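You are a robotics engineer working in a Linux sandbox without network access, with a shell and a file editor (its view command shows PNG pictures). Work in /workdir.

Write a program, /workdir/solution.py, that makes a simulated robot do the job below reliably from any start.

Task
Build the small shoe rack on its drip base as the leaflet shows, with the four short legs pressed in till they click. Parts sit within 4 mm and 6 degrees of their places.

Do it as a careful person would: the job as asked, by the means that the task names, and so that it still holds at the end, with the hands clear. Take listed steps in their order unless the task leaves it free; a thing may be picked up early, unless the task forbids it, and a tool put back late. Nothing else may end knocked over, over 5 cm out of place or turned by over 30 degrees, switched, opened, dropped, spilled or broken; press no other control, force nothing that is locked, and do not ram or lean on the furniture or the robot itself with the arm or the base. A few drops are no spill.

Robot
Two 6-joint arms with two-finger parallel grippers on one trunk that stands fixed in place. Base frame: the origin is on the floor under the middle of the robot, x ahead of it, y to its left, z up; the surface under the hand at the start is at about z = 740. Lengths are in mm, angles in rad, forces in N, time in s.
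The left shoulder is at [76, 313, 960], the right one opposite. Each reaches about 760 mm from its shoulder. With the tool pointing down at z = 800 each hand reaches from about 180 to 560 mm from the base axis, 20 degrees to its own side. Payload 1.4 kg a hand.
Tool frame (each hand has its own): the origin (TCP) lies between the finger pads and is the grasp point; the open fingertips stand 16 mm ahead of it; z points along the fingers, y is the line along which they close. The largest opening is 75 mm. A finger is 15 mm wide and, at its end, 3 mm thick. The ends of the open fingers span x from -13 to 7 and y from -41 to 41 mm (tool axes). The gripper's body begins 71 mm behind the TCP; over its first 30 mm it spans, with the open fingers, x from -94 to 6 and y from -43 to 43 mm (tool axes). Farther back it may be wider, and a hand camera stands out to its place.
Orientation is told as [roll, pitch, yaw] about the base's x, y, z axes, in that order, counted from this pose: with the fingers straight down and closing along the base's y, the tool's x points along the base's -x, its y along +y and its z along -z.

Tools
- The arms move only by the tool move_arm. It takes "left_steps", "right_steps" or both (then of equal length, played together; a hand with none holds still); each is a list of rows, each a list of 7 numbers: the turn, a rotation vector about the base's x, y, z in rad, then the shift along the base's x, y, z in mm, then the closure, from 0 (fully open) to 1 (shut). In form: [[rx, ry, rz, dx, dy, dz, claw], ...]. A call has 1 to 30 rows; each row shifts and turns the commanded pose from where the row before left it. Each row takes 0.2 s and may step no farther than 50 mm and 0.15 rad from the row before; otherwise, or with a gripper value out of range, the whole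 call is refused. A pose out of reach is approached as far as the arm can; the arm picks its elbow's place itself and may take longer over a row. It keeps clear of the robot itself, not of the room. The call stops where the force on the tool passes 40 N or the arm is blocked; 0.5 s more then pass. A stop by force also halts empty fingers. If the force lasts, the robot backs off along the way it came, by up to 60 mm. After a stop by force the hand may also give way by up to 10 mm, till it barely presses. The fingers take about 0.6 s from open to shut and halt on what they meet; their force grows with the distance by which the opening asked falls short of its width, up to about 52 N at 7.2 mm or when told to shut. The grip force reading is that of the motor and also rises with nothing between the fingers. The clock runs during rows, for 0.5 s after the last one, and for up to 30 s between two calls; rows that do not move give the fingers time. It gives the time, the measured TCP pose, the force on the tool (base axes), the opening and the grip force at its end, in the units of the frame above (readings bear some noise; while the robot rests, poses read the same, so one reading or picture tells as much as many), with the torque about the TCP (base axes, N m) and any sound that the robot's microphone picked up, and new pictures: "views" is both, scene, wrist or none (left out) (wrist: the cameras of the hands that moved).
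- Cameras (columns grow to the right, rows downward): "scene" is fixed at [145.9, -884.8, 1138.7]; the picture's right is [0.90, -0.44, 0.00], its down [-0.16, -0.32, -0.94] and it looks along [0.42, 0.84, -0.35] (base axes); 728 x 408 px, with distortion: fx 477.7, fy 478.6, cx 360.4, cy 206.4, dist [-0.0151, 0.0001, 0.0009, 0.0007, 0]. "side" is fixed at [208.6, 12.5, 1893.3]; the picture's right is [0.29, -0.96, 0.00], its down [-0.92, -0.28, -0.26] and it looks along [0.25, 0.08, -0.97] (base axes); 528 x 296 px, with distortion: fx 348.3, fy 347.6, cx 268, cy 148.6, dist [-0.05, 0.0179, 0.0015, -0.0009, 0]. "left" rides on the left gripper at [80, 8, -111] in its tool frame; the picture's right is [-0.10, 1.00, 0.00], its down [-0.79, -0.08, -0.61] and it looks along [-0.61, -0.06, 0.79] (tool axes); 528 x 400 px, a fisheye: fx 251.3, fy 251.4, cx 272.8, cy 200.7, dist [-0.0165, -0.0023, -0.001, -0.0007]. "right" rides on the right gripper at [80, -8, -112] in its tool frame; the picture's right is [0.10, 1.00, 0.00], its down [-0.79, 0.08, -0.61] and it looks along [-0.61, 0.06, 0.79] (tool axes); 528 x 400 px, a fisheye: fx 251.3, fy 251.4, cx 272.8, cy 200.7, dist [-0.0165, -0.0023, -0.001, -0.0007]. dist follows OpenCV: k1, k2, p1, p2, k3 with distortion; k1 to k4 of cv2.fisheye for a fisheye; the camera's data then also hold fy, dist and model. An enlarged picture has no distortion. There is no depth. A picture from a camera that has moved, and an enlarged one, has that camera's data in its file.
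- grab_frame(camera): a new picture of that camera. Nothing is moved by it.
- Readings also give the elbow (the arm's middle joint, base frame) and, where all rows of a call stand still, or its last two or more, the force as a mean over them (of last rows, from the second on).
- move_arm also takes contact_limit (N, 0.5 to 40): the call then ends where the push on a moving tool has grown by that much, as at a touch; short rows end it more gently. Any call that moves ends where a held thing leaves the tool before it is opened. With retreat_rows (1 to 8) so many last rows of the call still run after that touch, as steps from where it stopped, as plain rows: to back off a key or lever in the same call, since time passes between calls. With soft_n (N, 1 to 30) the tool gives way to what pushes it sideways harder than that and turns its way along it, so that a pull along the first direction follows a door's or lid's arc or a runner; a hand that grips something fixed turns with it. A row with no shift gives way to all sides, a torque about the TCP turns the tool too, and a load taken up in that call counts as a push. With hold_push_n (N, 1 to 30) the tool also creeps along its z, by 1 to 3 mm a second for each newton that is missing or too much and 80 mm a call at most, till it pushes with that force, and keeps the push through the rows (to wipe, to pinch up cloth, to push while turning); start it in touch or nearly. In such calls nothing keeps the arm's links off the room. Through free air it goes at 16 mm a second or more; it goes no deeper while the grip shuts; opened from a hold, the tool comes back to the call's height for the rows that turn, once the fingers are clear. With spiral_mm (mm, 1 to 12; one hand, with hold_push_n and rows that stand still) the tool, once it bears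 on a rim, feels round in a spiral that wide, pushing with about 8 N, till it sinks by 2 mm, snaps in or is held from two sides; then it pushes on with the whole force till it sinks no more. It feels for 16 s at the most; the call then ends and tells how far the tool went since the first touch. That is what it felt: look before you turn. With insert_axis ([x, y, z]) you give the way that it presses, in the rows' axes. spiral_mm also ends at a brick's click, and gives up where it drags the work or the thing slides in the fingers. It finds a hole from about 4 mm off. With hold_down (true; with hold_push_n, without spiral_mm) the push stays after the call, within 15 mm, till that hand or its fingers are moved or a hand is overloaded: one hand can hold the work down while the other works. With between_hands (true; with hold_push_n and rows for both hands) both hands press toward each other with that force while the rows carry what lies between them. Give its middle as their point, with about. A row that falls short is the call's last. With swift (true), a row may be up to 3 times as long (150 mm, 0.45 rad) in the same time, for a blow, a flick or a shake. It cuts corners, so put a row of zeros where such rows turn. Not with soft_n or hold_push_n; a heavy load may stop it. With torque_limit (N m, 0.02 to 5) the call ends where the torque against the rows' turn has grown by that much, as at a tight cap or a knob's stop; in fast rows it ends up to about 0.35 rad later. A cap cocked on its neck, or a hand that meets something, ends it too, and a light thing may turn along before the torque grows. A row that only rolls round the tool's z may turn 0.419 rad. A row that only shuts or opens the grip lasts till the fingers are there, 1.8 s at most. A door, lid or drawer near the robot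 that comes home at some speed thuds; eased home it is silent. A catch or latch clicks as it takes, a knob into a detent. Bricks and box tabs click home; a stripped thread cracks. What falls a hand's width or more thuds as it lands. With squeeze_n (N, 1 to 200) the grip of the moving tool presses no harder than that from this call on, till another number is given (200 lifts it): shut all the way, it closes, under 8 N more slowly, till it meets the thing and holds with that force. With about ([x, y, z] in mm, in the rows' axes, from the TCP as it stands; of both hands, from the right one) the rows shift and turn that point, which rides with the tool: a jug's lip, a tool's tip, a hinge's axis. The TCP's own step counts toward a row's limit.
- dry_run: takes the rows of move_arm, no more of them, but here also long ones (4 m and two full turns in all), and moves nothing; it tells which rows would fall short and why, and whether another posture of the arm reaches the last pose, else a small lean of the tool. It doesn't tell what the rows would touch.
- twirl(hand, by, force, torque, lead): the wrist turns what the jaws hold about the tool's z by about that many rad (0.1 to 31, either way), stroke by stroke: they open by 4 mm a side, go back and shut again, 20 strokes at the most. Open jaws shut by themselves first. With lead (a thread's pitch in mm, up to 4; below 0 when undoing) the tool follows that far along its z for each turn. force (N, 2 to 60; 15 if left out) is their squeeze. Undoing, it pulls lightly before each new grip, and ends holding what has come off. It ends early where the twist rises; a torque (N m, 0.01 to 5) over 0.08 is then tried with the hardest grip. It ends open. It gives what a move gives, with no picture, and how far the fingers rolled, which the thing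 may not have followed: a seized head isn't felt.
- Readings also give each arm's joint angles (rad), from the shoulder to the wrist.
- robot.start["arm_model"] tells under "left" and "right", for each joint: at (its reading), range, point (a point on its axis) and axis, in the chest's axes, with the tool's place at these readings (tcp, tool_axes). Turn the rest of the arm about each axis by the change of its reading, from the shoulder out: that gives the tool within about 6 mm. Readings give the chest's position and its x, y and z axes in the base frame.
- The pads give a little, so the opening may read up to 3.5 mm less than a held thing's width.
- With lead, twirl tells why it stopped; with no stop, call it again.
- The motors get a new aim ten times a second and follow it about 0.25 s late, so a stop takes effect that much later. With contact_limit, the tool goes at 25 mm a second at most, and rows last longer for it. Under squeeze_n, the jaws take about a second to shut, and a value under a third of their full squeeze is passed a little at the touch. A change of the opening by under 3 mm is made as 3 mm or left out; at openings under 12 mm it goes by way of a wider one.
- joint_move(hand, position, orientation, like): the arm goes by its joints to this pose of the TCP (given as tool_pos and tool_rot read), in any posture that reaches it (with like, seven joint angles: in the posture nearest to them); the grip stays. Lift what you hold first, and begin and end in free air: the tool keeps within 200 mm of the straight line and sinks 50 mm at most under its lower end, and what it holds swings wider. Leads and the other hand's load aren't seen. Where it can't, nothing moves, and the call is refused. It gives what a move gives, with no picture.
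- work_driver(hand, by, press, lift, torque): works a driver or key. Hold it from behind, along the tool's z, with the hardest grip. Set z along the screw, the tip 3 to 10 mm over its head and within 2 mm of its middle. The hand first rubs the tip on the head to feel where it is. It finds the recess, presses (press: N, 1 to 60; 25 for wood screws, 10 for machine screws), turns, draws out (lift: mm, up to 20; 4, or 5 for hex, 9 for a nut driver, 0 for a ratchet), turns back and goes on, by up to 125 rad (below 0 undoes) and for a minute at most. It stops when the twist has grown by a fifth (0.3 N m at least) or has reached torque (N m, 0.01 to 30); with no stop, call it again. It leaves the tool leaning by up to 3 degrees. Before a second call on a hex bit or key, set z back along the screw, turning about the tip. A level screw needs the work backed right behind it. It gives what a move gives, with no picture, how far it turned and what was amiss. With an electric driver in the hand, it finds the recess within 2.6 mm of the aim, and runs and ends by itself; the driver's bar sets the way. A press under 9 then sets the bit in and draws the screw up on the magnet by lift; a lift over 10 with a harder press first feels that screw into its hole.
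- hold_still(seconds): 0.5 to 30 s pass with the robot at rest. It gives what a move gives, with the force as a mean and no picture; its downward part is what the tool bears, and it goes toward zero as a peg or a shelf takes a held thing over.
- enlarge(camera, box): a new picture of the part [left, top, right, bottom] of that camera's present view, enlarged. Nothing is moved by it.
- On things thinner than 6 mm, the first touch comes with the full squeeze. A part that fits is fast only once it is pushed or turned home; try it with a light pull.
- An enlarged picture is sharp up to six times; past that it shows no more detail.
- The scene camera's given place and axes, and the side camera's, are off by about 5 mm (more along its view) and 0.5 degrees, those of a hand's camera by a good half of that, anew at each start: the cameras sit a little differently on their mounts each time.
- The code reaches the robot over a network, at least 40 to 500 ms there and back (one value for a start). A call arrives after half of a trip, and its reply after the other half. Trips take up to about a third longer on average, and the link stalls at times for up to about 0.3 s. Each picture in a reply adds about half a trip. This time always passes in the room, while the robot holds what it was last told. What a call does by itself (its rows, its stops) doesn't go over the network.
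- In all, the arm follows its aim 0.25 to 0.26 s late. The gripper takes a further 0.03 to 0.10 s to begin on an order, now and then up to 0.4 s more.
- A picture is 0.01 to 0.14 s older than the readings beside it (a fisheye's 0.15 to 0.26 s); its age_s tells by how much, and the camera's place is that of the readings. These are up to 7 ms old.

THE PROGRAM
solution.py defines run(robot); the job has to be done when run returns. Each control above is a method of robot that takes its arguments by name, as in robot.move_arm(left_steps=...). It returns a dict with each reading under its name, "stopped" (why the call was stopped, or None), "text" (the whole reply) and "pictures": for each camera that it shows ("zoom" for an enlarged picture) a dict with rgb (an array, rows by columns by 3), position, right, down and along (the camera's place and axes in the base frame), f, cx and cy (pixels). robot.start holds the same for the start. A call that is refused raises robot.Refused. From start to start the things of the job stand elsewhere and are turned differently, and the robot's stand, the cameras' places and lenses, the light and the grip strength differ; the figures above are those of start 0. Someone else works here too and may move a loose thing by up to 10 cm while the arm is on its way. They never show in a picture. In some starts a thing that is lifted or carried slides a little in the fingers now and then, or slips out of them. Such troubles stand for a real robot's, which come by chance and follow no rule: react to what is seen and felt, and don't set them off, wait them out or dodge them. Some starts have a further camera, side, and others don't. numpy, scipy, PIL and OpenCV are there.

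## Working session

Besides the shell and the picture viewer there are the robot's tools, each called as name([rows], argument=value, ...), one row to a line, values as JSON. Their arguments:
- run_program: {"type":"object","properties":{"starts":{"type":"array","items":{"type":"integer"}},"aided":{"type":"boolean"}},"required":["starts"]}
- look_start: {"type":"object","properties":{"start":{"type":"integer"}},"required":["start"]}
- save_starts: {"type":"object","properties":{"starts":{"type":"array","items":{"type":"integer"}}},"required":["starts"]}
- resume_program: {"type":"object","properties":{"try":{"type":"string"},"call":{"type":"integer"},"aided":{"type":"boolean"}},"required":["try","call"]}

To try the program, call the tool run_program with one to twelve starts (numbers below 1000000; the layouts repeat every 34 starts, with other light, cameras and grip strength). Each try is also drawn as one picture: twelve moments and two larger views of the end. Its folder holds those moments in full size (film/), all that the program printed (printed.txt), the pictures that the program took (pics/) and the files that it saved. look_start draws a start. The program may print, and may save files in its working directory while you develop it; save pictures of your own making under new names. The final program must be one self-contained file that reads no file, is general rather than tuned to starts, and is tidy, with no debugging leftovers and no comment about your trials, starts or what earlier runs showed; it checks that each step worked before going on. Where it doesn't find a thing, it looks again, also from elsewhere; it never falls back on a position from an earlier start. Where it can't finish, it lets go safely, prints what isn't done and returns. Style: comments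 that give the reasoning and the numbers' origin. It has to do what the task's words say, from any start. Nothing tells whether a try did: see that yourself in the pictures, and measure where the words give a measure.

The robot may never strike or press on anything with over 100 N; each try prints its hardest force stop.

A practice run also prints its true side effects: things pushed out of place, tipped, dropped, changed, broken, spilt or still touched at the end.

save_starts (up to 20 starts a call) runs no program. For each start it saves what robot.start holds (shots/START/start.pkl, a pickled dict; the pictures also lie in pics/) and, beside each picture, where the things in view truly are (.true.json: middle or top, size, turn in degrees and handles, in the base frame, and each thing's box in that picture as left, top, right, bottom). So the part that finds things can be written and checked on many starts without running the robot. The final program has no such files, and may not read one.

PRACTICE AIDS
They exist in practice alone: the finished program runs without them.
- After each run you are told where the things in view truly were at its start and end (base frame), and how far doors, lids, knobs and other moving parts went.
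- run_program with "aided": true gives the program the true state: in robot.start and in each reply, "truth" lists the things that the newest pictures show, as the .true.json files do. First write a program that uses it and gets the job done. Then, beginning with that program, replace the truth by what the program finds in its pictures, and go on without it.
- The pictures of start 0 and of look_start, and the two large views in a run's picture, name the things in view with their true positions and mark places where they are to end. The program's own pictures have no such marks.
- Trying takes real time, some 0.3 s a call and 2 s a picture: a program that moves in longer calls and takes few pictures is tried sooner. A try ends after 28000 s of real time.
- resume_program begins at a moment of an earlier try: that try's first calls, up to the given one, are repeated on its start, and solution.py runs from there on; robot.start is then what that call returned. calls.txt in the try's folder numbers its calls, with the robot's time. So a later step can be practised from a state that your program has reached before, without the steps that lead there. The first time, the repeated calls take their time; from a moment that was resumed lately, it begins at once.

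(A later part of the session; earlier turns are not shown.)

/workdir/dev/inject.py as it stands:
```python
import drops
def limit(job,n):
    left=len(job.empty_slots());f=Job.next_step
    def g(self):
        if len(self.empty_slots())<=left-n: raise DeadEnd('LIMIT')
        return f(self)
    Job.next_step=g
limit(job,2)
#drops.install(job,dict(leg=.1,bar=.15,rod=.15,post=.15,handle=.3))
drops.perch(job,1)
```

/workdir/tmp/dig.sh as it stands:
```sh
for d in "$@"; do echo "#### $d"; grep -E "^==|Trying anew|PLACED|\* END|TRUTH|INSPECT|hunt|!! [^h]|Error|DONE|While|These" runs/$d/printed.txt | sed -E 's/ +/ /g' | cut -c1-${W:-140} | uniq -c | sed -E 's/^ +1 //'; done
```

View /workdir/tmp/a.png

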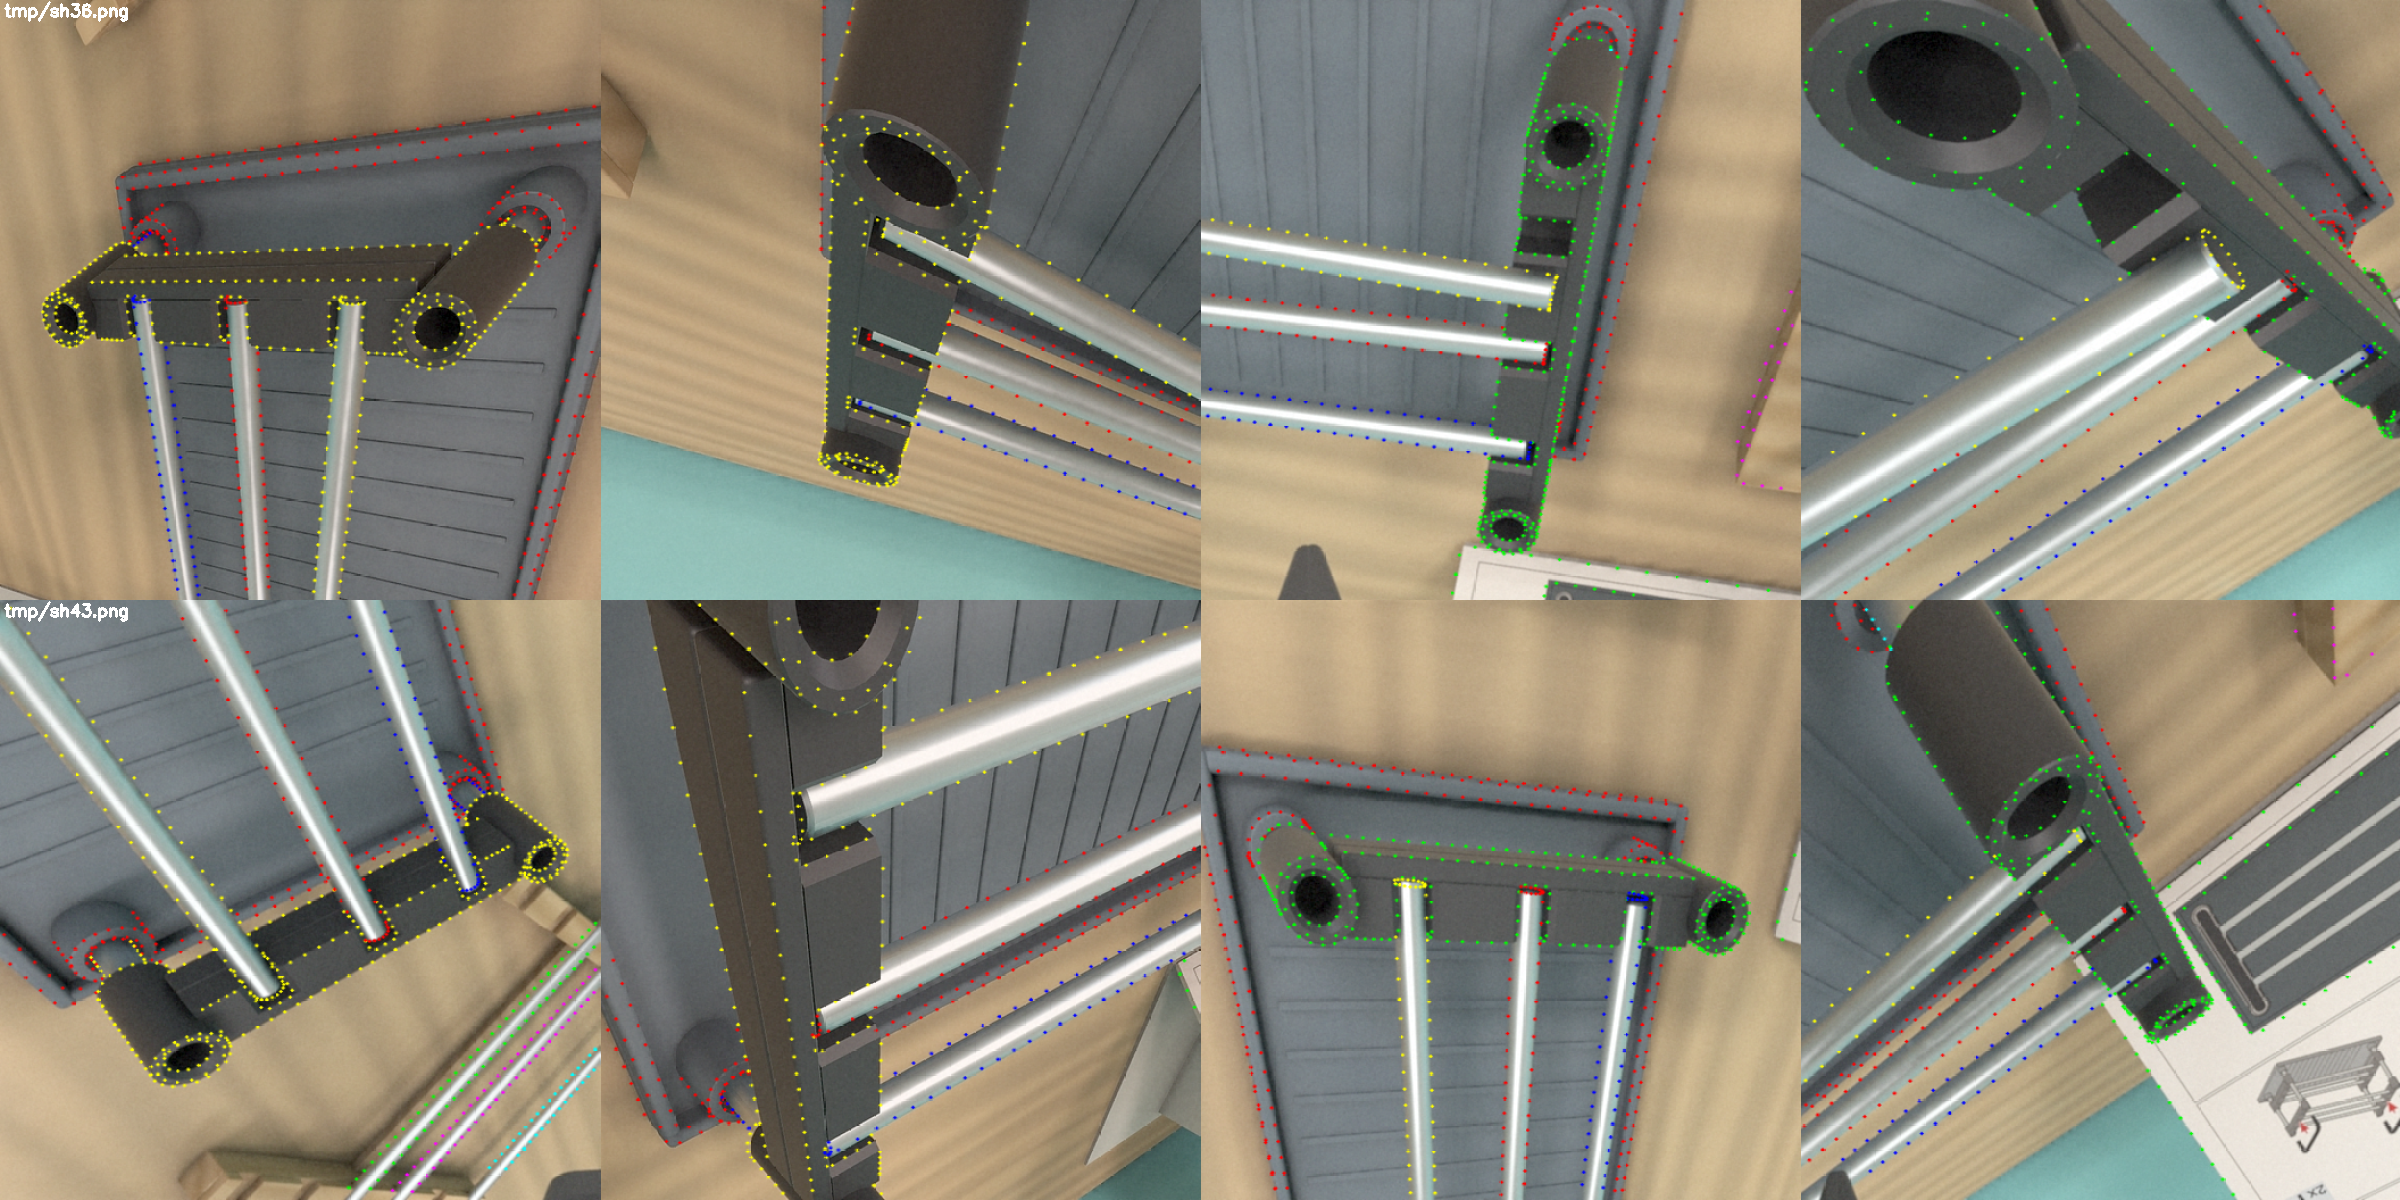

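```bash
cd /workdir && sed -i 's/^limit(job,2)/#limit(job,2)/; s/^drops.perch(job,1)/drops.perch(job,0.2)/' dev/inject.py && cat dev/inject.py | tail -3 && rm -rf runs/0[0-3]*/pics runs/0[0-3]*/film; df -h /workdir | tail -1
```

```text
#limit(job,2)
#drops.install(job,dict(leg=.1,bar=.15,rod=.15,post=.15,handle=.3))
drops.perch(job,0.2)
/dev/vda        252G   23G   59G  29% /
```

run_program(starts=[69,70,71,72,73,74,75,76,77,78], aided=true)

```text
start 69: the program ran to its end; ended at 1674 s after 714 calls; force stops 0; side effects: none; picture: runs/053_start69/film.png
truly, at the start (base frame, mm): drip base middle [512.0, 48.0, 754.0], turned -90.0 degrees; long post middle [551.0, 430.0, 811.0], turned -108.0 degrees; long post middle [537.0, 386.0, 811.0], turned -108.0 degrees; long post middle [523.0, 341.0, 811.0], turned -108.0 degrees; long post middle [509.0, 297.0, 811.0], turned -108.0 degrees; side bar middle [301.0, 145.0, 762.0], turned -175.0 degrees; side bar middle [289.0, -35.0, 762.0], turned -173.0 degrees; shelf rod middle [480.0, -184.0, 763.0], turned -3.0 degrees; shelf rod middle [478.0, -222.0, 763.0], turned -3.0 degrees; shelf rod middle [476.0, -259.0, 763.0], turned -3.0 degrees; side bar middle [386.0, 156.0, 762.0], turned -177.0 degrees; side bar middle [369.0, -23.0, 762.0], turned 6.0 degrees; shelf rod middle [475.0, -297.0, 763.0], turned -3.0 degrees; shelf rod middle [473.0, -335.0, 763.0], turned -3.0 degrees; shelf rod middle [471.0, -373.0, 763.0], turned -3.0 degrees; hoop handle middle [411.0, 402.0, 784.0], turned -18.0 degrees
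truly, at the end (base frame, mm): drip base middle [513.0, 48.0, 754.0], turned -90.0 degrees; long post middle [442.0, -107.0, 877.0], turned -165.0 degrees; long post middle [443.0, 204.0, 877.0], turned -135.0 degrees; long post middle [582.0, -107.0, 877.0], turned -164.0 degrees; long post middle [583.0, 203.0, 877.0], turned -120.0 degrees; side bar middle [513.0, 204.0, 944.0], turned -90.0 degrees; side bar middle [513.0, 203.0, 810.0], turned -90.0 degrees; shelf rod middle [553.0, 49.0, 951.0], turned 90.0 degrees; shelf rod middle [473.0, 48.0, 817.0], turned 90.0 degrees; shelf rod middle [473.0, 48.0, 951.0], turned 90.0 degrees; side bar middle [513.0, -107.0, 810.0], turned 90.0 degrees; side bar middle [512.0, -107.0, 944.0], turned 90.0 degrees; shelf rod middle [513.0, 50.0, 951.0], turned 90.0 degrees; shelf rod middle [553.0, 47.0, 817.0], turned 90.0 degrees; shelf rod middle [513.0, 48.0, 817.0], turned 90.0 degrees; hoop handle middle [513.0, 204.0, 984.0], turned -90.0 degrees
                                                                                                                                                                                                                                                                                                                                                                                                                                                                                                                                                                                                                                                                                                                                                                                                                                                                                                                                                                                                                                                                                                                                                                                                                                                                                                                                                                                                                                      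                                                                                                                                                                                                                                                                                                                                                                                                                                                                                                                                                                                                                                                                                                                                                                                                                                                                                                                                                                                                                                                                                                                            DONE TRUTH 15 parts, worst 2.0 OK

start 70: the program ran to its end; ended at 1606 s after 674 calls; force stops 0; side effects: none; picture: runs/053_start70/film.png
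truly, at the start (base frame, mm): drip base middle [465.0, -115.0, 754.0], turned -88.0 degrees; long post middle [541.0, 318.0, 811.0], turned -96.0 degrees; long post middle [536.0, 271.0, 811.0], turned -96.0 degrees; long post middle [532.0, 225.0, 811.0], turned -96.0 degrees; long post middle [528.0, 178.0, 811.0], turned -96.0 degrees; side bar middle [222.0, 32.0, 762.0], turned -7.0 degrees; side bar middle [239.0, -324.0, 762.0], turned 174.0 degrees; shelf rod middle [447.0, -380.0, 763.0], turned -2.0 degrees; shelf rod middle [445.0, -418.0, 763.0], turned -2.0 degrees; shelf rod middle [444.0, -456.0, 763.0], turned -2.0 degrees; side bar middle [295.0, -13.0, 762.0], turned 170.0 degrees; side bar middle [314.0, -227.0, 762.0], turned -8.0 degrees; shelf rod middle [442.0, -494.0, 763.0], turned -2.0 degrees; shelf rod middle [440.0, -532.0, 763.0], turned -2.0 degrees; shelf rod middle [439.0, -570.0, 763.0], turned -2.0 degrees; hoop handle middle [410.0, 260.0, 784.0], turned -6.0 degrees
truly, at the end (base frame, mm): drip base middle [466.0, -115.0, 754.0], turned -88.0 degrees; long post middle [392.0, 38.0, 877.0], turned -134.0 degrees; long post middle [400.0, -272.0, 877.0], turned -149.0 degrees; long post middle [531.0, 42.0, 877.0], turned -118.0 degrees; long post middle [540.0, -268.0, 877.0], turned -133.0 degrees; side bar middle [461.0, 40.0, 944.0], turned -89.0 degrees; side bar middle [470.0, -270.0, 944.0], turned 92.0 degrees; shelf rod middle [505.0, -114.0, 817.0], turned 92.0 degrees; shelf rod middle [466.0, -115.0, 817.0], turned 92.0 degrees; shelf rod middle [466.0, -113.0, 951.0], turned 92.0 degrees; side bar middle [470.0, -270.0, 810.0], turned 92.0 degrees; side bar middle [462.0, 40.0, 810.0], turned -88.0 degrees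; shelf rod middle [426.0, -118.0, 951.0], turned 92.0 degrees; shelf rod middle [426.0, -116.0, 817.0], turned 92.0 degrees; shelf rod middle [506.0, -114.0, 951.0], turned 92.0 degrees; hoop handle middle [469.0, -270.0, 984.0], turned -88.0 degrees
                                                                                                                                                                                                                                                                                                                                                                                                                                                                                                                                                                                                                                                                                                                                                                                                                                                                                                                                                                                                                                                                                                                                                                                                                                                                                                                                                                                                                                                                                                                                                                                                                                                                                                                                                                                                                                                                                                                                                                                                                                                                                                                                                                                                                                    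                                                                                                                                                                                                                                                                                                                              DONE TRUTH 15 parts, worst 2.4 OK

start 71: the program ran to its end; ended at 2434 s after 977 calls; force stops 0; side effects: none; picture: runs/053_start71/film.png
truly, at the start (base frame, mm): drip base middle [700.0, -23.0, 754.0], turned -81.0 degrees; long post middle [647.0, 401.0, 811.0], turned -76.0 degrees; long post middle [658.0, 356.0, 811.0], turned -76.0 degrees; long post middle [669.0, 311.0, 811.0], turned -76.0 degrees; long post middle [680.0, 265.0, 811.0], turned -76.0 degrees; side bar middle [454.0, 72.0, 762.0], turned 0.0 degrees; side bar middle [438.0, -122.0, 762.0], turned -180.0 degrees; shelf rod middle [525.0, -308.0, 763.0], turned -2.0 degrees; shelf rod middle [524.0, -346.0, 763.0], turned -2.0 degrees; shelf rod middle [523.0, -384.0, 763.0], turned -2.0 degrees; side bar middle [517.0, 43.0, 762.0], turned 175.0 degrees; side bar middle [500.0, -168.0, 762.0], turned 162.0 degrees; shelf rod middle [522.0, -422.0, 763.0], turned -2.0 degrees; shelf rod middle [521.0, -460.0, 763.0], turned -2.0 degrees; shelf rod middle [520.0, -498.0, 763.0], turned -2.0 degrees; hoop handle middle [542.0, 303.0, 784.0], turned 14.0 degrees
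truly, at the end (base frame, mm): drip base middle [627.0, -10.0, 754.0], turned -78.0 degrees; long post middle [729.0, -147.0, 877.0], turned 102.0 degrees; long post middle [663.0, 156.0, 877.0], turned -93.0 degrees; long post middle [526.0, 127.0, 877.0], turned -93.0 degrees; long post middle [592.0, -176.0, 877.0], turned -153.0 degrees; side bar middle [595.0, 141.0, 944.0], turned -78.0 degrees; side bar middle [660.0, -161.0, 944.0], turned 102.0 degrees; shelf rod middle [666.0, -1.0, 817.0], turned 102.0 degrees; shelf rod middle [627.0, -9.0, 817.0], turned 102.0 degrees; shelf rod middle [628.0, -10.0, 951.0], turned 102.0 degrees; side bar middle [595.0, 142.0, 810.0], turned -78.0 degrees; side bar middle [660.0, -161.0, 810.0], turned 102.0 degrees; shelf rod middle [589.0, -18.0, 951.0], turned 102.0 degrees; shelf rod middle [589.0, -18.0, 817.0], turned 102.0 degrees; shelf rod middle [666.0, -1.0, 951.0], turned 102.0 degrees; hoop handle middle [660.0, -161.0, 984.0], turned -78.0 degrees
                                                                                                                                                                                                                                                                                                                                                                                                                                                                                                                                                                                                                                                                                                                                                                                                                                                                                                                                                                                                                                                                                                                                                                                                                                                                                                                                                                                                                            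                                                                                                                                                                                                                                                                                                                                                                                                                                                                                                                                                                                                                                                                                                                                                                                                                                                                                                                                                                                                                                                                                                                                      DONE TRUTH 15 parts, worst 1.3 OK

start 72: the program ran to its end; ended at 1643 s after 718 calls; force stops 0; side effects: none; picture: runs/053_start72/film.png
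truly, at the start (base frame, mm): drip base middle [501.0, -18.0, 754.0], turned -88.0 degrees; long post middle [493.0, 399.0, 811.0], turned -73.0 degrees; long post middle [506.0, 355.0, 811.0], turned -73.0 degrees; long post middle [519.0, 310.0, 811.0], turned -73.0 degrees; long post middle [533.0, 265.0, 811.0], turned -73.0 degrees; side bar middle [279.0, 38.0, 762.0], turned 165.0 degrees; side bar middle [300.0, -146.0, 762.0], turned -174.0 degrees; shelf rod middle [517.0, -293.0, 763.0], turned -12.0 degrees; shelf rod middle [509.0, -330.0, 763.0], turned -12.0 degrees; shelf rod middle [501.0, -368.0, 763.0], turned -12.0 degrees; side bar middle [339.0, 49.0, 762.0], turned 180.0 degrees; side bar middle [361.0, -154.0, 762.0], turned -4.0 degrees; shelf rod middle [493.0, -405.0, 763.0], turned -12.0 degrees; shelf rod middle [485.0, -442.0, 763.0], turned -12.0 degrees; shelf rod middle [477.0, -479.0, 763.0], turned -12.0 degrees; hoop handle middle [393.0, 297.0, 784.0], turned 17.0 degrees
truly, at the end (base frame, mm): drip base middle [502.0, -18.0, 754.0], turned -88.0 degrees; long post middle [577.0, -171.0, 877.0], turned -118.0 degrees; long post middle [427.0, 135.0, 877.0], turned -102.0 degrees; long post middle [437.0, -175.0, 877.0], turned -119.0 degrees; long post middle [567.0, 140.0, 877.0], turned -87.0 degrees; side bar middle [507.0, -173.0, 944.0], turned 92.0 degrees; side bar middle [497.0, 138.0, 944.0], turned -88.0 degrees; shelf rod middle [462.0, -19.0, 817.0], turned 92.0 degrees; shelf rod middle [542.0, -17.0, 817.0], turned 92.0 degrees; shelf rod middle [462.0, -19.0, 951.0], turned 92.0 degrees; side bar middle [507.0, -173.0, 810.0], turned 92.0 degrees; side bar middle [497.0, 137.0, 810.0], turned -88.0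 degrees; shelf rod middle [502.0, -20.0, 951.0], turned 92.0 degrees; shelf rod middle [502.0, -18.0, 817.0], turned 92.0 degrees; shelf rod middle [542.0, -17.0, 951.0], turned 92.0 degrees; hoop handle middle [507.0, -173.0, 984.0], turned -88.0 degrees
                                                                                                                                                                                                                                                                                                                                                                                                                                                                                                                                                                                                                                                                                                                                                                                                                                                                                                                                                                                                                                                                                                                                                                                                                                                                                                                                                                                                                                                                                                                                                                                                                                                                                                                                                                                                                                                                                                                                                                                                                                                                                                                                                                                                                               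                                                                                                                                                                                                                                                                                                                                   DONE TRUTH 15 parts, worst 2.0 OK

start 73: the program ran to its end; ended at 1574 s after 688 calls; force stops 0; side effects: none; picture: runs/053_start73/film.png
truly, at the start (base frame, mm): drip base middle [517.0, -72.0, 754.0], turned -88.0 degrees; long post middle [489.0, 355.0, 811.0], turned -91.0 degrees; long post middle [488.0, 309.0, 811.0], turned -91.0 degrees; long post middle [487.0, 262.0, 811.0], turned -91.0 degrees; long post middle [486.0, 215.0, 811.0], turned -91.0 degrees; side bar middle [269.0, 41.0, 762.0], turned 6.0 degrees; side bar middle [296.0, -151.0, 762.0], turned 6.0 degrees; shelf rod middle [562.0, -341.0, 763.0], turned -18.0 degrees; shelf rod middle [551.0, -377.0, 763.0], turned -18.0 degrees; shelf rod middle [539.0, -413.0, 763.0], turned -18.0 degrees; side bar middle [353.0, 45.0, 762.0], turned -163.0 degrees; side bar middle [366.0, -187.0, 762.0], turned 11.0 degrees; shelf rod middle [527.0, -449.0, 763.0], turned -18.0 degrees; shelf rod middle [516.0, -485.0, 763.0], turned -18.0 degrees; shelf rod middle [504.0, -521.0, 763.0], turned -18.0 degrees; hoop handle middle [362.0, 288.0, 784.0], turned -1.0 degrees
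truly, at the end (base frame, mm): drip base middle [517.0, -72.0, 754.0], turned -88.0 degrees; long post middle [442.0, 80.0, 877.0], turned -133.0 degrees; long post middle [582.0, 86.0, 877.0], turned -120.0 degrees; long post middle [454.0, -230.0, 877.0], turned -148.0 degrees; long post middle [594.0, -224.0, 877.0], turned -118.0 degrees; side bar middle [512.0, 83.0, 944.0], turned -88.0 degrees; side bar middle [524.0, -227.0, 944.0], turned 92.0 degrees; shelf rod middle [557.0, -72.0, 951.0], turned 92.0 degrees; shelf rod middle [477.0, -73.0, 817.0], turned 92.0 degrees; shelf rod middle [477.0, -73.0, 951.0], turned 92.0 degrees; side bar middle [523.0, -227.0, 810.0], turned 92.0 degrees; side bar middle [512.0, 83.0, 810.0], turned -88.0 degrees; shelf rod middle [518.0, -73.0, 951.0], turned 92.0 degrees; shelf rod middle [557.0, -71.0, 817.0], turned 92.0 degrees; shelf rod middle [518.0, -72.0, 817.0], turned 92.0 degrees; hoop handle middle [524.0, -227.0, 984.0], turned -88.0 degrees
                                                                                                                                                                                                                                                                                                                                                                                                                                                                                                                                                                                                                                                                                                                                                                                                                                                                                                                                                                                                                                                                                                                                                                                                                                                                                                                                                                                                                                  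                                                                                                                                                                                                                                                                                                                                                                                                                                                                                                                                                                                                                                                                                                                                                                                                                                                                                                                                                                                                                                                                                                                                DONE TRUTH 15 parts, worst 1.7 OK

start 74: the program ran to its end; ended at 1432 s after 542 calls; force stops 0; side effects: none; picture: runs/053_start74/film.png
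truly, at the start (base frame, mm): drip base middle [573.0, -33.0, 754.0], turned 104.0 degrees; long post middle [612.0, 340.0, 811.0], turned -115.0 degrees; long post middle [593.0, 298.0, 811.0], turned -115.0 degrees; long post middle [573.0, 256.0, 811.0], turned -115.0 degrees; long post middle [553.0, 214.0, 811.0], turned -115.0 degrees; side bar middle [375.0, 53.0, 762.0], turned 13.0 degrees; side bar middle [327.0, -188.0, 762.0], turned 177.0 degrees; shelf rod middle [562.0, -280.0, 763.0], turned 2.0 degrees; shelf rod middle [563.0, -318.0, 763.0], turned 2.0 degrees; shelf rod middle [564.0, -356.0, 763.0], turned 2.0 degrees; side bar middle [315.0, 134.0, 762.0], turned -1.0 degrees; side bar middle [371.0, -200.0, 762.0], turned -1.0 degrees; shelf rod middle [565.0, -394.0, 763.0], turned 2.0 degrees; shelf rod middle [566.0, -432.0, 763.0], turned 2.0 degrees; shelf rod middle [567.0, -469.0, 763.0], turned 2.0 degrees; hoop handle middle [470.0, 330.0, 784.0], turned -25.0 degrees
truly, at the end (base frame, mm): drip base middle [573.0, -33.0, 754.0], turned 104.0 degrees; long post middle [612.0, 340.0, 811.0], turned -115.0 degrees; long post middle [592.0, 298.0, 811.0], turned -115.0 degrees; long post middle [572.0, 256.0, 811.0], turned -115.0 degrees; long post middle [553.0, 214.0, 811.0], turned -115.0 degrees; side bar middle [537.0, 118.0, 810.0], turned -76.0 degrees; side bar middle [609.0, -184.0, 810.0], turned 104.0 degrees; shelf rod middle [562.0, -280.0, 763.0], turned -179.0 degrees; shelf rod middle [564.0, -318.0, 763.0], turned 2.0 degrees; shelf rod middle [564.0, -355.0, 763.0], turned 2.0 degrees; side bar middle [315.0, 134.0, 762.0], turned -1.0 degrees; side bar middle [371.0, -200.0, 762.0], turned -1.0 degrees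; shelf rod middle [565.0, -393.0, 763.0], turned 2.0 degrees; shelf rod middle [587.0, -82.0, 800.0], turned 91.0 degrees; shelf rod middle [567.0, -469.0, 763.0], turned 2.0 degrees; hoop handle middle [469.0, 330.0, 784.0], turned -25.0 degrees
                                                                                                                                                                                                                                                                                                                                                                                                                                                                                                                                                                                                                                                                                                                                                                                                                                                                                                                                                                                                                                                                                                                                                                                                                                                                                                                                                                                                                                                                                                                                                                                                                                                                                                                                                                                                                                                                                                                                                                                                                                                                                                                                                                                                        DeadEnd('no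 hand can bring a rod to its place') TRUTH 15 parts, worst 431.0 post[8.6 205.7 -66.0] post[-11.4 163.7 -66.0] post[-31.4 121.7 -66.0] post[-50.4 79.7 -66.0] rod[27.8 -237.3 -54.0] rod[29.8 -275.3 -54.0] rod[29.8 -312.3 -54.0] bar[-220.5 16.6 -48.0] bar[-239.5 -16.6 -48.0] rod[30.8 -350.3 -54.0] rod[14.0 -49.0 -17.0] rod[32.8 -426.3 -54.0] handle[-66.5 212.6 -200.0]

start 75: the program ran to its end; ended at 1996 s after 829 calls; force stops 0; side effects: none; picture: runs/053_start75/film.png
truly, at the start (base frame, mm): drip base middle [626.0, 29.0, 754.0], turned 84.0 degrees; long post middle [607.0, 430.0, 811.0], turned -81.0 degrees; long post middle [614.0, 384.0, 811.0], turned -81.0 degrees; long post middle [621.0, 338.0, 811.0], turned -81.0 degrees; long post middle [629.0, 292.0, 811.0], turned -81.0 degrees; side bar middle [459.0, 35.0, 762.0], turned -9.0 degrees; side bar middle [317.0, -106.0, 762.0], turned 168.0 degrees; shelf rod middle [530.0, -274.0, 763.0], turned 12.0 degrees; shelf rod middle [538.0, -311.0, 763.0], turned 12.0 degrees; shelf rod middle [546.0, -349.0, 763.0], turned 12.0 degrees; side bar middle [371.0, 253.0, 762.0], turned -180.0 degrees; side bar middle [392.0, -88.0, 762.0], turned 12.0 degrees; shelf rod middle [554.0, -386.0, 763.0], turned 12.0 degrees; shelf rod middle [561.0, -423.0, 763.0], turned 12.0 degrees; shelf rod middle [569.0, -460.0, 763.0], turned 12.0 degrees; hoop handle middle [494.0, 342.0, 784.0], turned 9.0 degrees
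truly, at the end (base frame, mm): drip base middle [627.0, 29.0, 754.0], turned 84.0 degrees; long post middle [681.0, -133.0, 877.0], turned 159.0 degrees; long post middle [712.0, 176.0, 877.0], turned -95.0 degrees; long post middle [542.0, -119.0, 877.0], turned -125.0 degrees; long post middle [573.0, 190.0, 877.0], turned -95.0 degrees; side bar middle [612.0, -126.0, 944.0], turned 84.0 degrees; side bar middle [643.0, 183.0, 810.0], turned -96.0 degrees; shelf rod middle [667.0, 23.0, 817.0], turned 84.0 degrees; shelf rod middle [627.0, 27.0, 817.0], turned 84.0 degrees; shelf rod middle [627.0, 27.0, 951.0], turned 84.0 degrees; side bar middle [612.0, -126.0, 810.0], turned 84.0 degrees; side bar middle [643.0, 183.0, 944.0], turned -96.0 degrees; shelf rod middle [588.0, 31.0, 951.0], turned 84.0 degrees; shelf rod middle [587.0, 31.0, 817.0], turned 84.0 degrees; shelf rod middle [668.0, 25.0, 951.0], turned 84.0 degrees; hoop handle middle [642.0, 183.0, 984.0], turned 84.0 degrees
                                                                                                                                                                                                                                                                                                                                                                                                                                                                                                                                                                                                                                                                                                                                                                                                                                                                                                                                                                                                                                                                                                                                                                                                                                                                                                                                                                                                                                           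                                                                                                                                                                                                                                                                                                                                                                                                                                                                                                                                                                                                                                                                                                                                                                                                                                                                                                                                                                                                                                                                                                                       DONE TRUTH 15 parts, worst 2.3 OK

start 76: the program ran to its end; ended at 1496 s after 629 calls; force stops 0; side effects: none; picture: runs/053_start76/film.png
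truly, at the start (base frame, mm): drip base middle [437.0, 27.0, 754.0], turned 90.0 degrees; long post middle [547.0, 464.0, 811.0], turned -90.0 degrees; long post middle [547.0, 417.0, 811.0], turned -90.0 degrees; long post middle [547.0, 370.0, 811.0], turned -90.0 degrees; long post middle [546.0, 324.0, 811.0], turned -90.0 degrees; side bar middle [278.0, 167.0, 762.0], turned 159.0 degrees; side bar middle [225.0, -42.0, 762.0], turned 178.0 degrees; shelf rod middle [387.0, -206.0, 763.0], turned -10.0 degrees; shelf rod middle [381.0, -244.0, 763.0], turned -10.0 degrees; shelf rod middle [374.0, -281.0, 763.0], turned -10.0 degrees; side bar middle [459.0, 250.0, 762.0], turned -91.0 degrees; side bar middle [289.0, -25.0, 762.0], turned -4.0 degrees; shelf rod middle [367.0, -318.0, 763.0], turned -10.0 degrees; shelf rod middle [361.0, -356.0, 763.0], turned -10.0 degrees; shelf rod middle [354.0, -393.0, 763.0], turned -10.0 degrees; hoop handle middle [422.0, 394.0, 784.0], turned 0.0 degrees
truly, at the end (base frame, mm): drip base middle [437.0, 27.0, 754.0], turned 90.0 degrees; long post middle [508.0, -127.0, 877.0], turned -150.0 degrees; long post middle [507.0, 183.0, 877.0], turned -119.0 degrees; long post middle [368.0, -128.0, 877.0], turned -150.0 degrees; long post middle [367.0, 182.0, 877.0], turned -105.0 degrees; side bar middle [438.0, -127.0, 810.0], turned 90.0 degrees; side bar middle [437.0, 183.0, 944.0], turned -90.0 degrees; shelf rod middle [438.0, 28.0, 817.0], turned 90.0 degrees; shelf rod middle [477.0, 28.0, 817.0], turned 90.0 degrees; shelf rod middle [438.0, 26.0, 951.0], turned 90.0 degrees; side bar middle [437.0, 182.0, 810.0], turned -90.0 degrees; side bar middle [438.0, -128.0, 944.0], turned 90.0 degrees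; shelf rod middle [398.0, 29.0, 951.0], turned 90.0 degrees; shelf rod middle [398.0, 27.0, 817.0], turned 90.0 degrees; shelf rod middle [477.0, 26.0, 951.0], turned 90.0 degrees; hoop handle middle [437.0, 183.0, 984.0], turned -90.0 degrees
                                                                                                                                                                                                                                                                                                                                                                                                                                                                                                                                                                                                                                                                                                                                                                                                                                                                                                                                                                                                                                                                                                                                                                                                                                                                                                                                                                                                                                                                                                                                                                                                                                                                                                                                                                                                                                                                                                                                                                                                                                                                                                                                                                                                                                           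                                                                                                                                                                                                                                                                                                                       DONE TRUTH 15 parts, worst 2.2 OK

start 77: the program ran to its end; ended at 1749 s after 745 calls; force stops 0; side effects: none; picture: runs/053_start77/film.png
truly, at the start (base frame, mm): drip base middle [584.0, 23.0, 754.0], turned -91.0 degrees; long post middle [696.0, 423.0, 811.0], turned -90.0 degrees; long post middle [697.0, 376.0, 811.0], turned -90.0 degrees; long post middle [697.0, 329.0, 811.0], turned -90.0 degrees; long post middle [697.0, 283.0, 811.0], turned -90.0 degrees; side bar middle [341.0, 227.0, 762.0], turned 4.0 degrees; side bar middle [331.0, -37.0, 762.0], turned -168.0 degrees; shelf rod middle [481.0, -237.0, 763.0], turned 6.0 degrees; shelf rod middle [485.0, -275.0, 763.0], turned 6.0 degrees; shelf rod middle [489.0, -313.0, 763.0], turned 6.0 degrees; side bar middle [388.0, 174.0, 762.0], turned 178.0 degrees; side bar middle [401.0, -55.0, 762.0], turned -5.0 degrees; shelf rod middle [494.0, -350.0, 763.0], turned 6.0 degrees; shelf rod middle [498.0, -388.0, 763.0], turned 6.0 degrees; shelf rod middle [502.0, -426.0, 763.0], turned 6.0 degrees; hoop handle middle [572.0, 352.0, 784.0], turned 0.0 degrees
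truly, at the end (base frame, mm): drip base middle [585.0, 23.0, 754.0], turned -91.0 degrees; long post middle [652.0, -133.0, 877.0], turned -105.0 degrees; long post middle [512.0, -130.0, 877.0], turned -136.0 degrees; long post middle [657.0, 177.0, 877.0], turned -106.0 degrees; long post middle [517.0, 179.0, 877.0], turned -106.0 degrees; side bar middle [582.0, -131.0, 944.0], turned 89.0 degrees; side bar middle [588.0, 178.0, 810.0], turned -91.0 degrees; shelf rod middle [584.0, 24.0, 817.0], turned 89.0 degrees; shelf rod middle [625.0, 24.0, 817.0], turned 89.0 degrees; shelf rod middle [585.0, 24.0, 951.0], turned 89.0 degrees; side bar middle [582.0, -132.0, 810.0], turned 89.0 degrees; side bar middle [587.0, 178.0, 944.0], turned -91.0 degrees; shelf rod middle [545.0, 24.0, 951.0], turned 89.0 degrees; shelf rod middle [544.0, 23.0, 817.0], turned 89.0 degrees; shelf rod middle [625.0, 23.0, 951.0], turned 89.0 degrees; hoop handle middle [587.0, 178.0, 984.0], turned -91.0 degrees
                                                                                                                                                                                                                                                                                                                                                                                                                                                                                                                                                                                                                                                                                                                                                                                                                                                                                                                                                                                                                                                                                                                                                                                                                                                                                                                                                                                                                                      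                                                                                                                                                                                                                                                                                                                                                                                                                                                                                                                                                                                                                                                                                                                                                                                                                                                                                                                                                                                                                                                                                                                            DONE TRUTH 15 parts, worst 1.7 OK

start 78: the program ran to its end; ended at 2102 s after 911 calls; force stops 0; side effects: none; picture: runs/053_start78/film.png
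truly, at the start (base frame, mm): drip base middle [532.0, -26.0, 754.0], turned -96.0 degrees; long post middle [549.0, 406.0, 811.0], turned -80.0 degrees; long post middle [557.0, 360.0, 811.0], turned -80.0 degrees; long post middle [565.0, 314.0, 811.0], turned -80.0 degrees; long post middle [573.0, 268.0, 811.0], turned -80.0 degrees; side bar middle [306.0, 14.0, 762.0], turned -1.0 degrees; side bar middle [290.0, -195.0, 762.0], turned -172.0 degrees; shelf rod middle [544.0, -290.0, 763.0], turned 0.0 degrees; shelf rod middle [544.0, -328.0, 763.0], turned 0.0 degrees; shelf rod middle [544.0, -366.0, 763.0], turned 0.0 degrees; side bar middle [357.0, 78.0, 762.0], turned 174.0 degrees; side bar middle [362.0, -125.0, 762.0], turned -11.0 degrees; shelf rod middle [544.0, -404.0, 763.0], turned 0.0 degrees; shelf rod middle [543.0, -442.0, 763.0], turned 0.0 degrees; shelf rod middle [543.0, -480.0, 763.0], turned 0.0 degrees; hoop handle middle [438.0, 316.0, 784.0], turned 10.0 degrees
truly, at the end (base frame, mm): drip base middle [532.0, -26.0, 754.0], turned -96.0 degrees; long post middle [617.0, 121.0, 877.0], turned -109.0 degrees; long post middle [587.0, -187.0, 877.0], turned -81.0 degrees; long post middle [447.0, -173.0, 877.0], turned -130.0 degrees; long post middle [478.0, 135.0, 877.0], turned -96.0 degrees; side bar middle [547.0, 128.0, 944.0], turned -96.0 degrees; side bar middle [548.0, 128.0, 810.0], turned -96.0 degrees; shelf rod middle [572.0, -31.0, 817.0], turned 84.0 degrees; shelf rod middle [532.0, -28.0, 817.0], turned 84.0 degrees; shelf rod middle [532.0, -26.0, 951.0], turned 84.0 degrees; side bar middle [517.0, -180.0, 810.0], turned 84.0 degrees; side bar middle [517.0, -181.0, 944.0], turned 84.0 degrees; shelf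 rod middle [492.0, -24.0, 951.0], turned 84.0 degrees; shelf rod middle [493.0, -23.0, 817.0], turned 84.0 degrees; shelf rod middle [572.0, -31.0, 951.0], turned 84.0 degrees; hoop handle middle [547.0, 128.0, 984.0], turned 84.0 degrees
                                                                                                                                                                                                                                                                                                                                                                                                                                                                                                                                                                                                                                                                                                                                                                                                                                                                                                                                                                                                                                                                                                                                                                                                                                                                                                                                                                                                                                                                                                                                                                                                                                                                                                                                                                                                                                                                                                                                                                                                                                                                                                                                                                                                                                                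                                                                                                                                                                                                                                                                                                                  DONE TRUTH 15 parts, worst 2.2 OK
```

```bash
cd /workdir; for s in 69 70 71 72 73 74 75 76 77 78; do echo "## $s"; grep -E "Trying anew|!! [^h]|Error|While|These|\* END" runs/053_start$s/printed.txt | sed -E 's/ +/ /g; s/\* END y-?[0-9]+ z[0-9]+ look[0-9]+/E/; s/ true dz / /' | cut -c1-150 | awk '/^ E/{printf "%s;",$0;e=1;next} {if(e)print ""; e=0; print} END{if(e)print ""}'; done
```

```text
## 69
Trying anew: the bar isn't where it was.
 E 0.72 vs 0.52 0; E 0.79 vs 0.51 0; E 0.87 vs 0.68 0;
Trying anew: the bar is the other way round.
 E 0.94 vs 0.72 0; E 0.94 vs 0.69 0; E 0.86 vs 0.57 0;
## 70
 E 0.68 vs 0.48 0; E 0.73 vs 0.46 0; E 0.71 vs 0.51 0;
Trying anew: the bar is the other way round.
 [532] !! INJECTED PERCH end 1 x 13 y 0
 E 0.90 vs 0.74 0; E 0.76 vs 0.67 0; E 0.46 vs 0.80 6;
Trying anew: a rod's end isn't in its pocket.
 E 0.90 vs 0.81 0; E 0.82 vs 0.64 0; E 0.81 vs 0.55 0;
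## 71
Trying anew: the bar stands elsewhere than it seemed.
 [364] !! INJECTED PERCH end -1 x -13 y 0
 E 0.86 vs 0.61 0; E 0.66 vs 0.75 6;
Trying anew: a rod's end isn't in its pocket.
 E 0.85 vs 0.63 0; E 0.71 vs 0.46 0; E 0.75 vs 0.55 0;
Trying anew: the bar is the other way round.
 [783] !! INJECTED PERCH end 1 x 0 y 7
 E 0.92 vs 0.74 0; E 0.62 vs 0.77 6;
Trying anew: a rod's end isn't in its pocket.
 E 0.89 vs 0.69 0; E 0.86 vs 0.65 0; E 0.83 vs 0.64 0;
## 72
 E 0.88 vs 0.62 0; E 0.72 vs 0.61 0; E 0.83 vs 0.58 0;
 [564] !! INJECTED PERCH end -1 x 14 y 0
 E 0.59 vs 0.79 6;
Trying anew: a rod's end isn't in its pocket.
 E 0.86 vs 0.66 0; E 0.87 vs 0.65 0; E 0.96 vs 0.68 0;
## 73
Trying anew: the leg isn't where it was.
 E 0.80 vs 0.39 0; E 0.84 vs 0.54 0; E 0.85 vs 0.62 0; E 0.90 vs 0.56 0; E 0.81 vs 0.56 0; E 0.85 vs 0.61 0;
## 74
 [272] !! INJECTED PERCH end 1 x 0 y 7
Trying anew: the rod doesn't sit in its place.
Trying anew: the rod isn't where it was.
Trying anew: the fingers missed the rod.
Trying anew: the fingers missed the rod.
Trying anew: the fingers missed the rod.
Trying anew: the rod isn't where it was.
Trying anew: the rod isn't where it was.
Trying anew: no hand can bring a rod to its place.
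Trying anew: no hand can bring a rod to its place.
Trying anew: no hand can bring a rod to its place.
Trying anew: no hand can bring a rod to its place.
Trying anew: no hand can bring a rod to its place.
Trying anew: no hand can bring a rod to its place.
Trying anew: no hand can bring a rod to its place.
Trying anew: no hand can bring a rod to its place.
Trying anew: no hand can bring a rod to its place.
Trying anew: no hand can bring a rod to its place.
Trying anew: no hand can bring a rod to its place.
## 75
 E 0.62 vs 0.53 0; E 0.56 vs 0.46 0; E 0.63 vs 0.47 0;
 [617] !! INJECTED PERCH end -1 x -15 y 0
 E 0.84 vs 0.61 0; E 0.36 vs 0.76 6;
Trying anew: a rod's end isn't in its pocket.
 E 0.75 vs 0.55 0; E 0.76 vs 0.55 0; E 0.88 vs 0.63 0;
## 76
 E 0.85 vs 0.56 0; E 0.69 vs 0.55 0; E 0.75 vs 0.63 0; E 0.95 vs 0.78 0; E 0.90 vs 0.67 0; E 0.84 vs 0.65 0;
## 77
 E 0.81 vs 0.56 0; E 0.63 vs 0.47 0; E 0.75 vs 0.58 0; E 0.89 vs 0.69 0; E 0.87 vs 0.70 0; E 0.86 vs 0.65 0;
## 78
 [252] !! INJECTED PERCH end 1 x 10 y 0
 [294] !! INJECTED PERCH end -1 x -10 y 0
 E 0.49 vs 0.66 6;
Trying anew: a rod's end isn't in its pocket.
Trying anew: the rod doesn't sit in its place.
 E 0.84 vs 0.59 0; E 0.49 vs 0.53 6;
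Trying anew: a rod's end isn't in its pocket.
 E 0.74 vs 0.64 0; E 0.65 vs 0.48 0; E 0.72 vs 0.54 0;
 [490] !! stopped in row 13 (left hand): the arm was blocked; the commanded pose is now the measured one
Trying anew: the left arm was stopped: stopped in row 13 (left hand): the arm was blocked; the commanded pose is now the measured one.
 E 0.83 vs 0.62 0; E 0.83 vs 0.70 0; E 0.88 vs 0.67 0;
```

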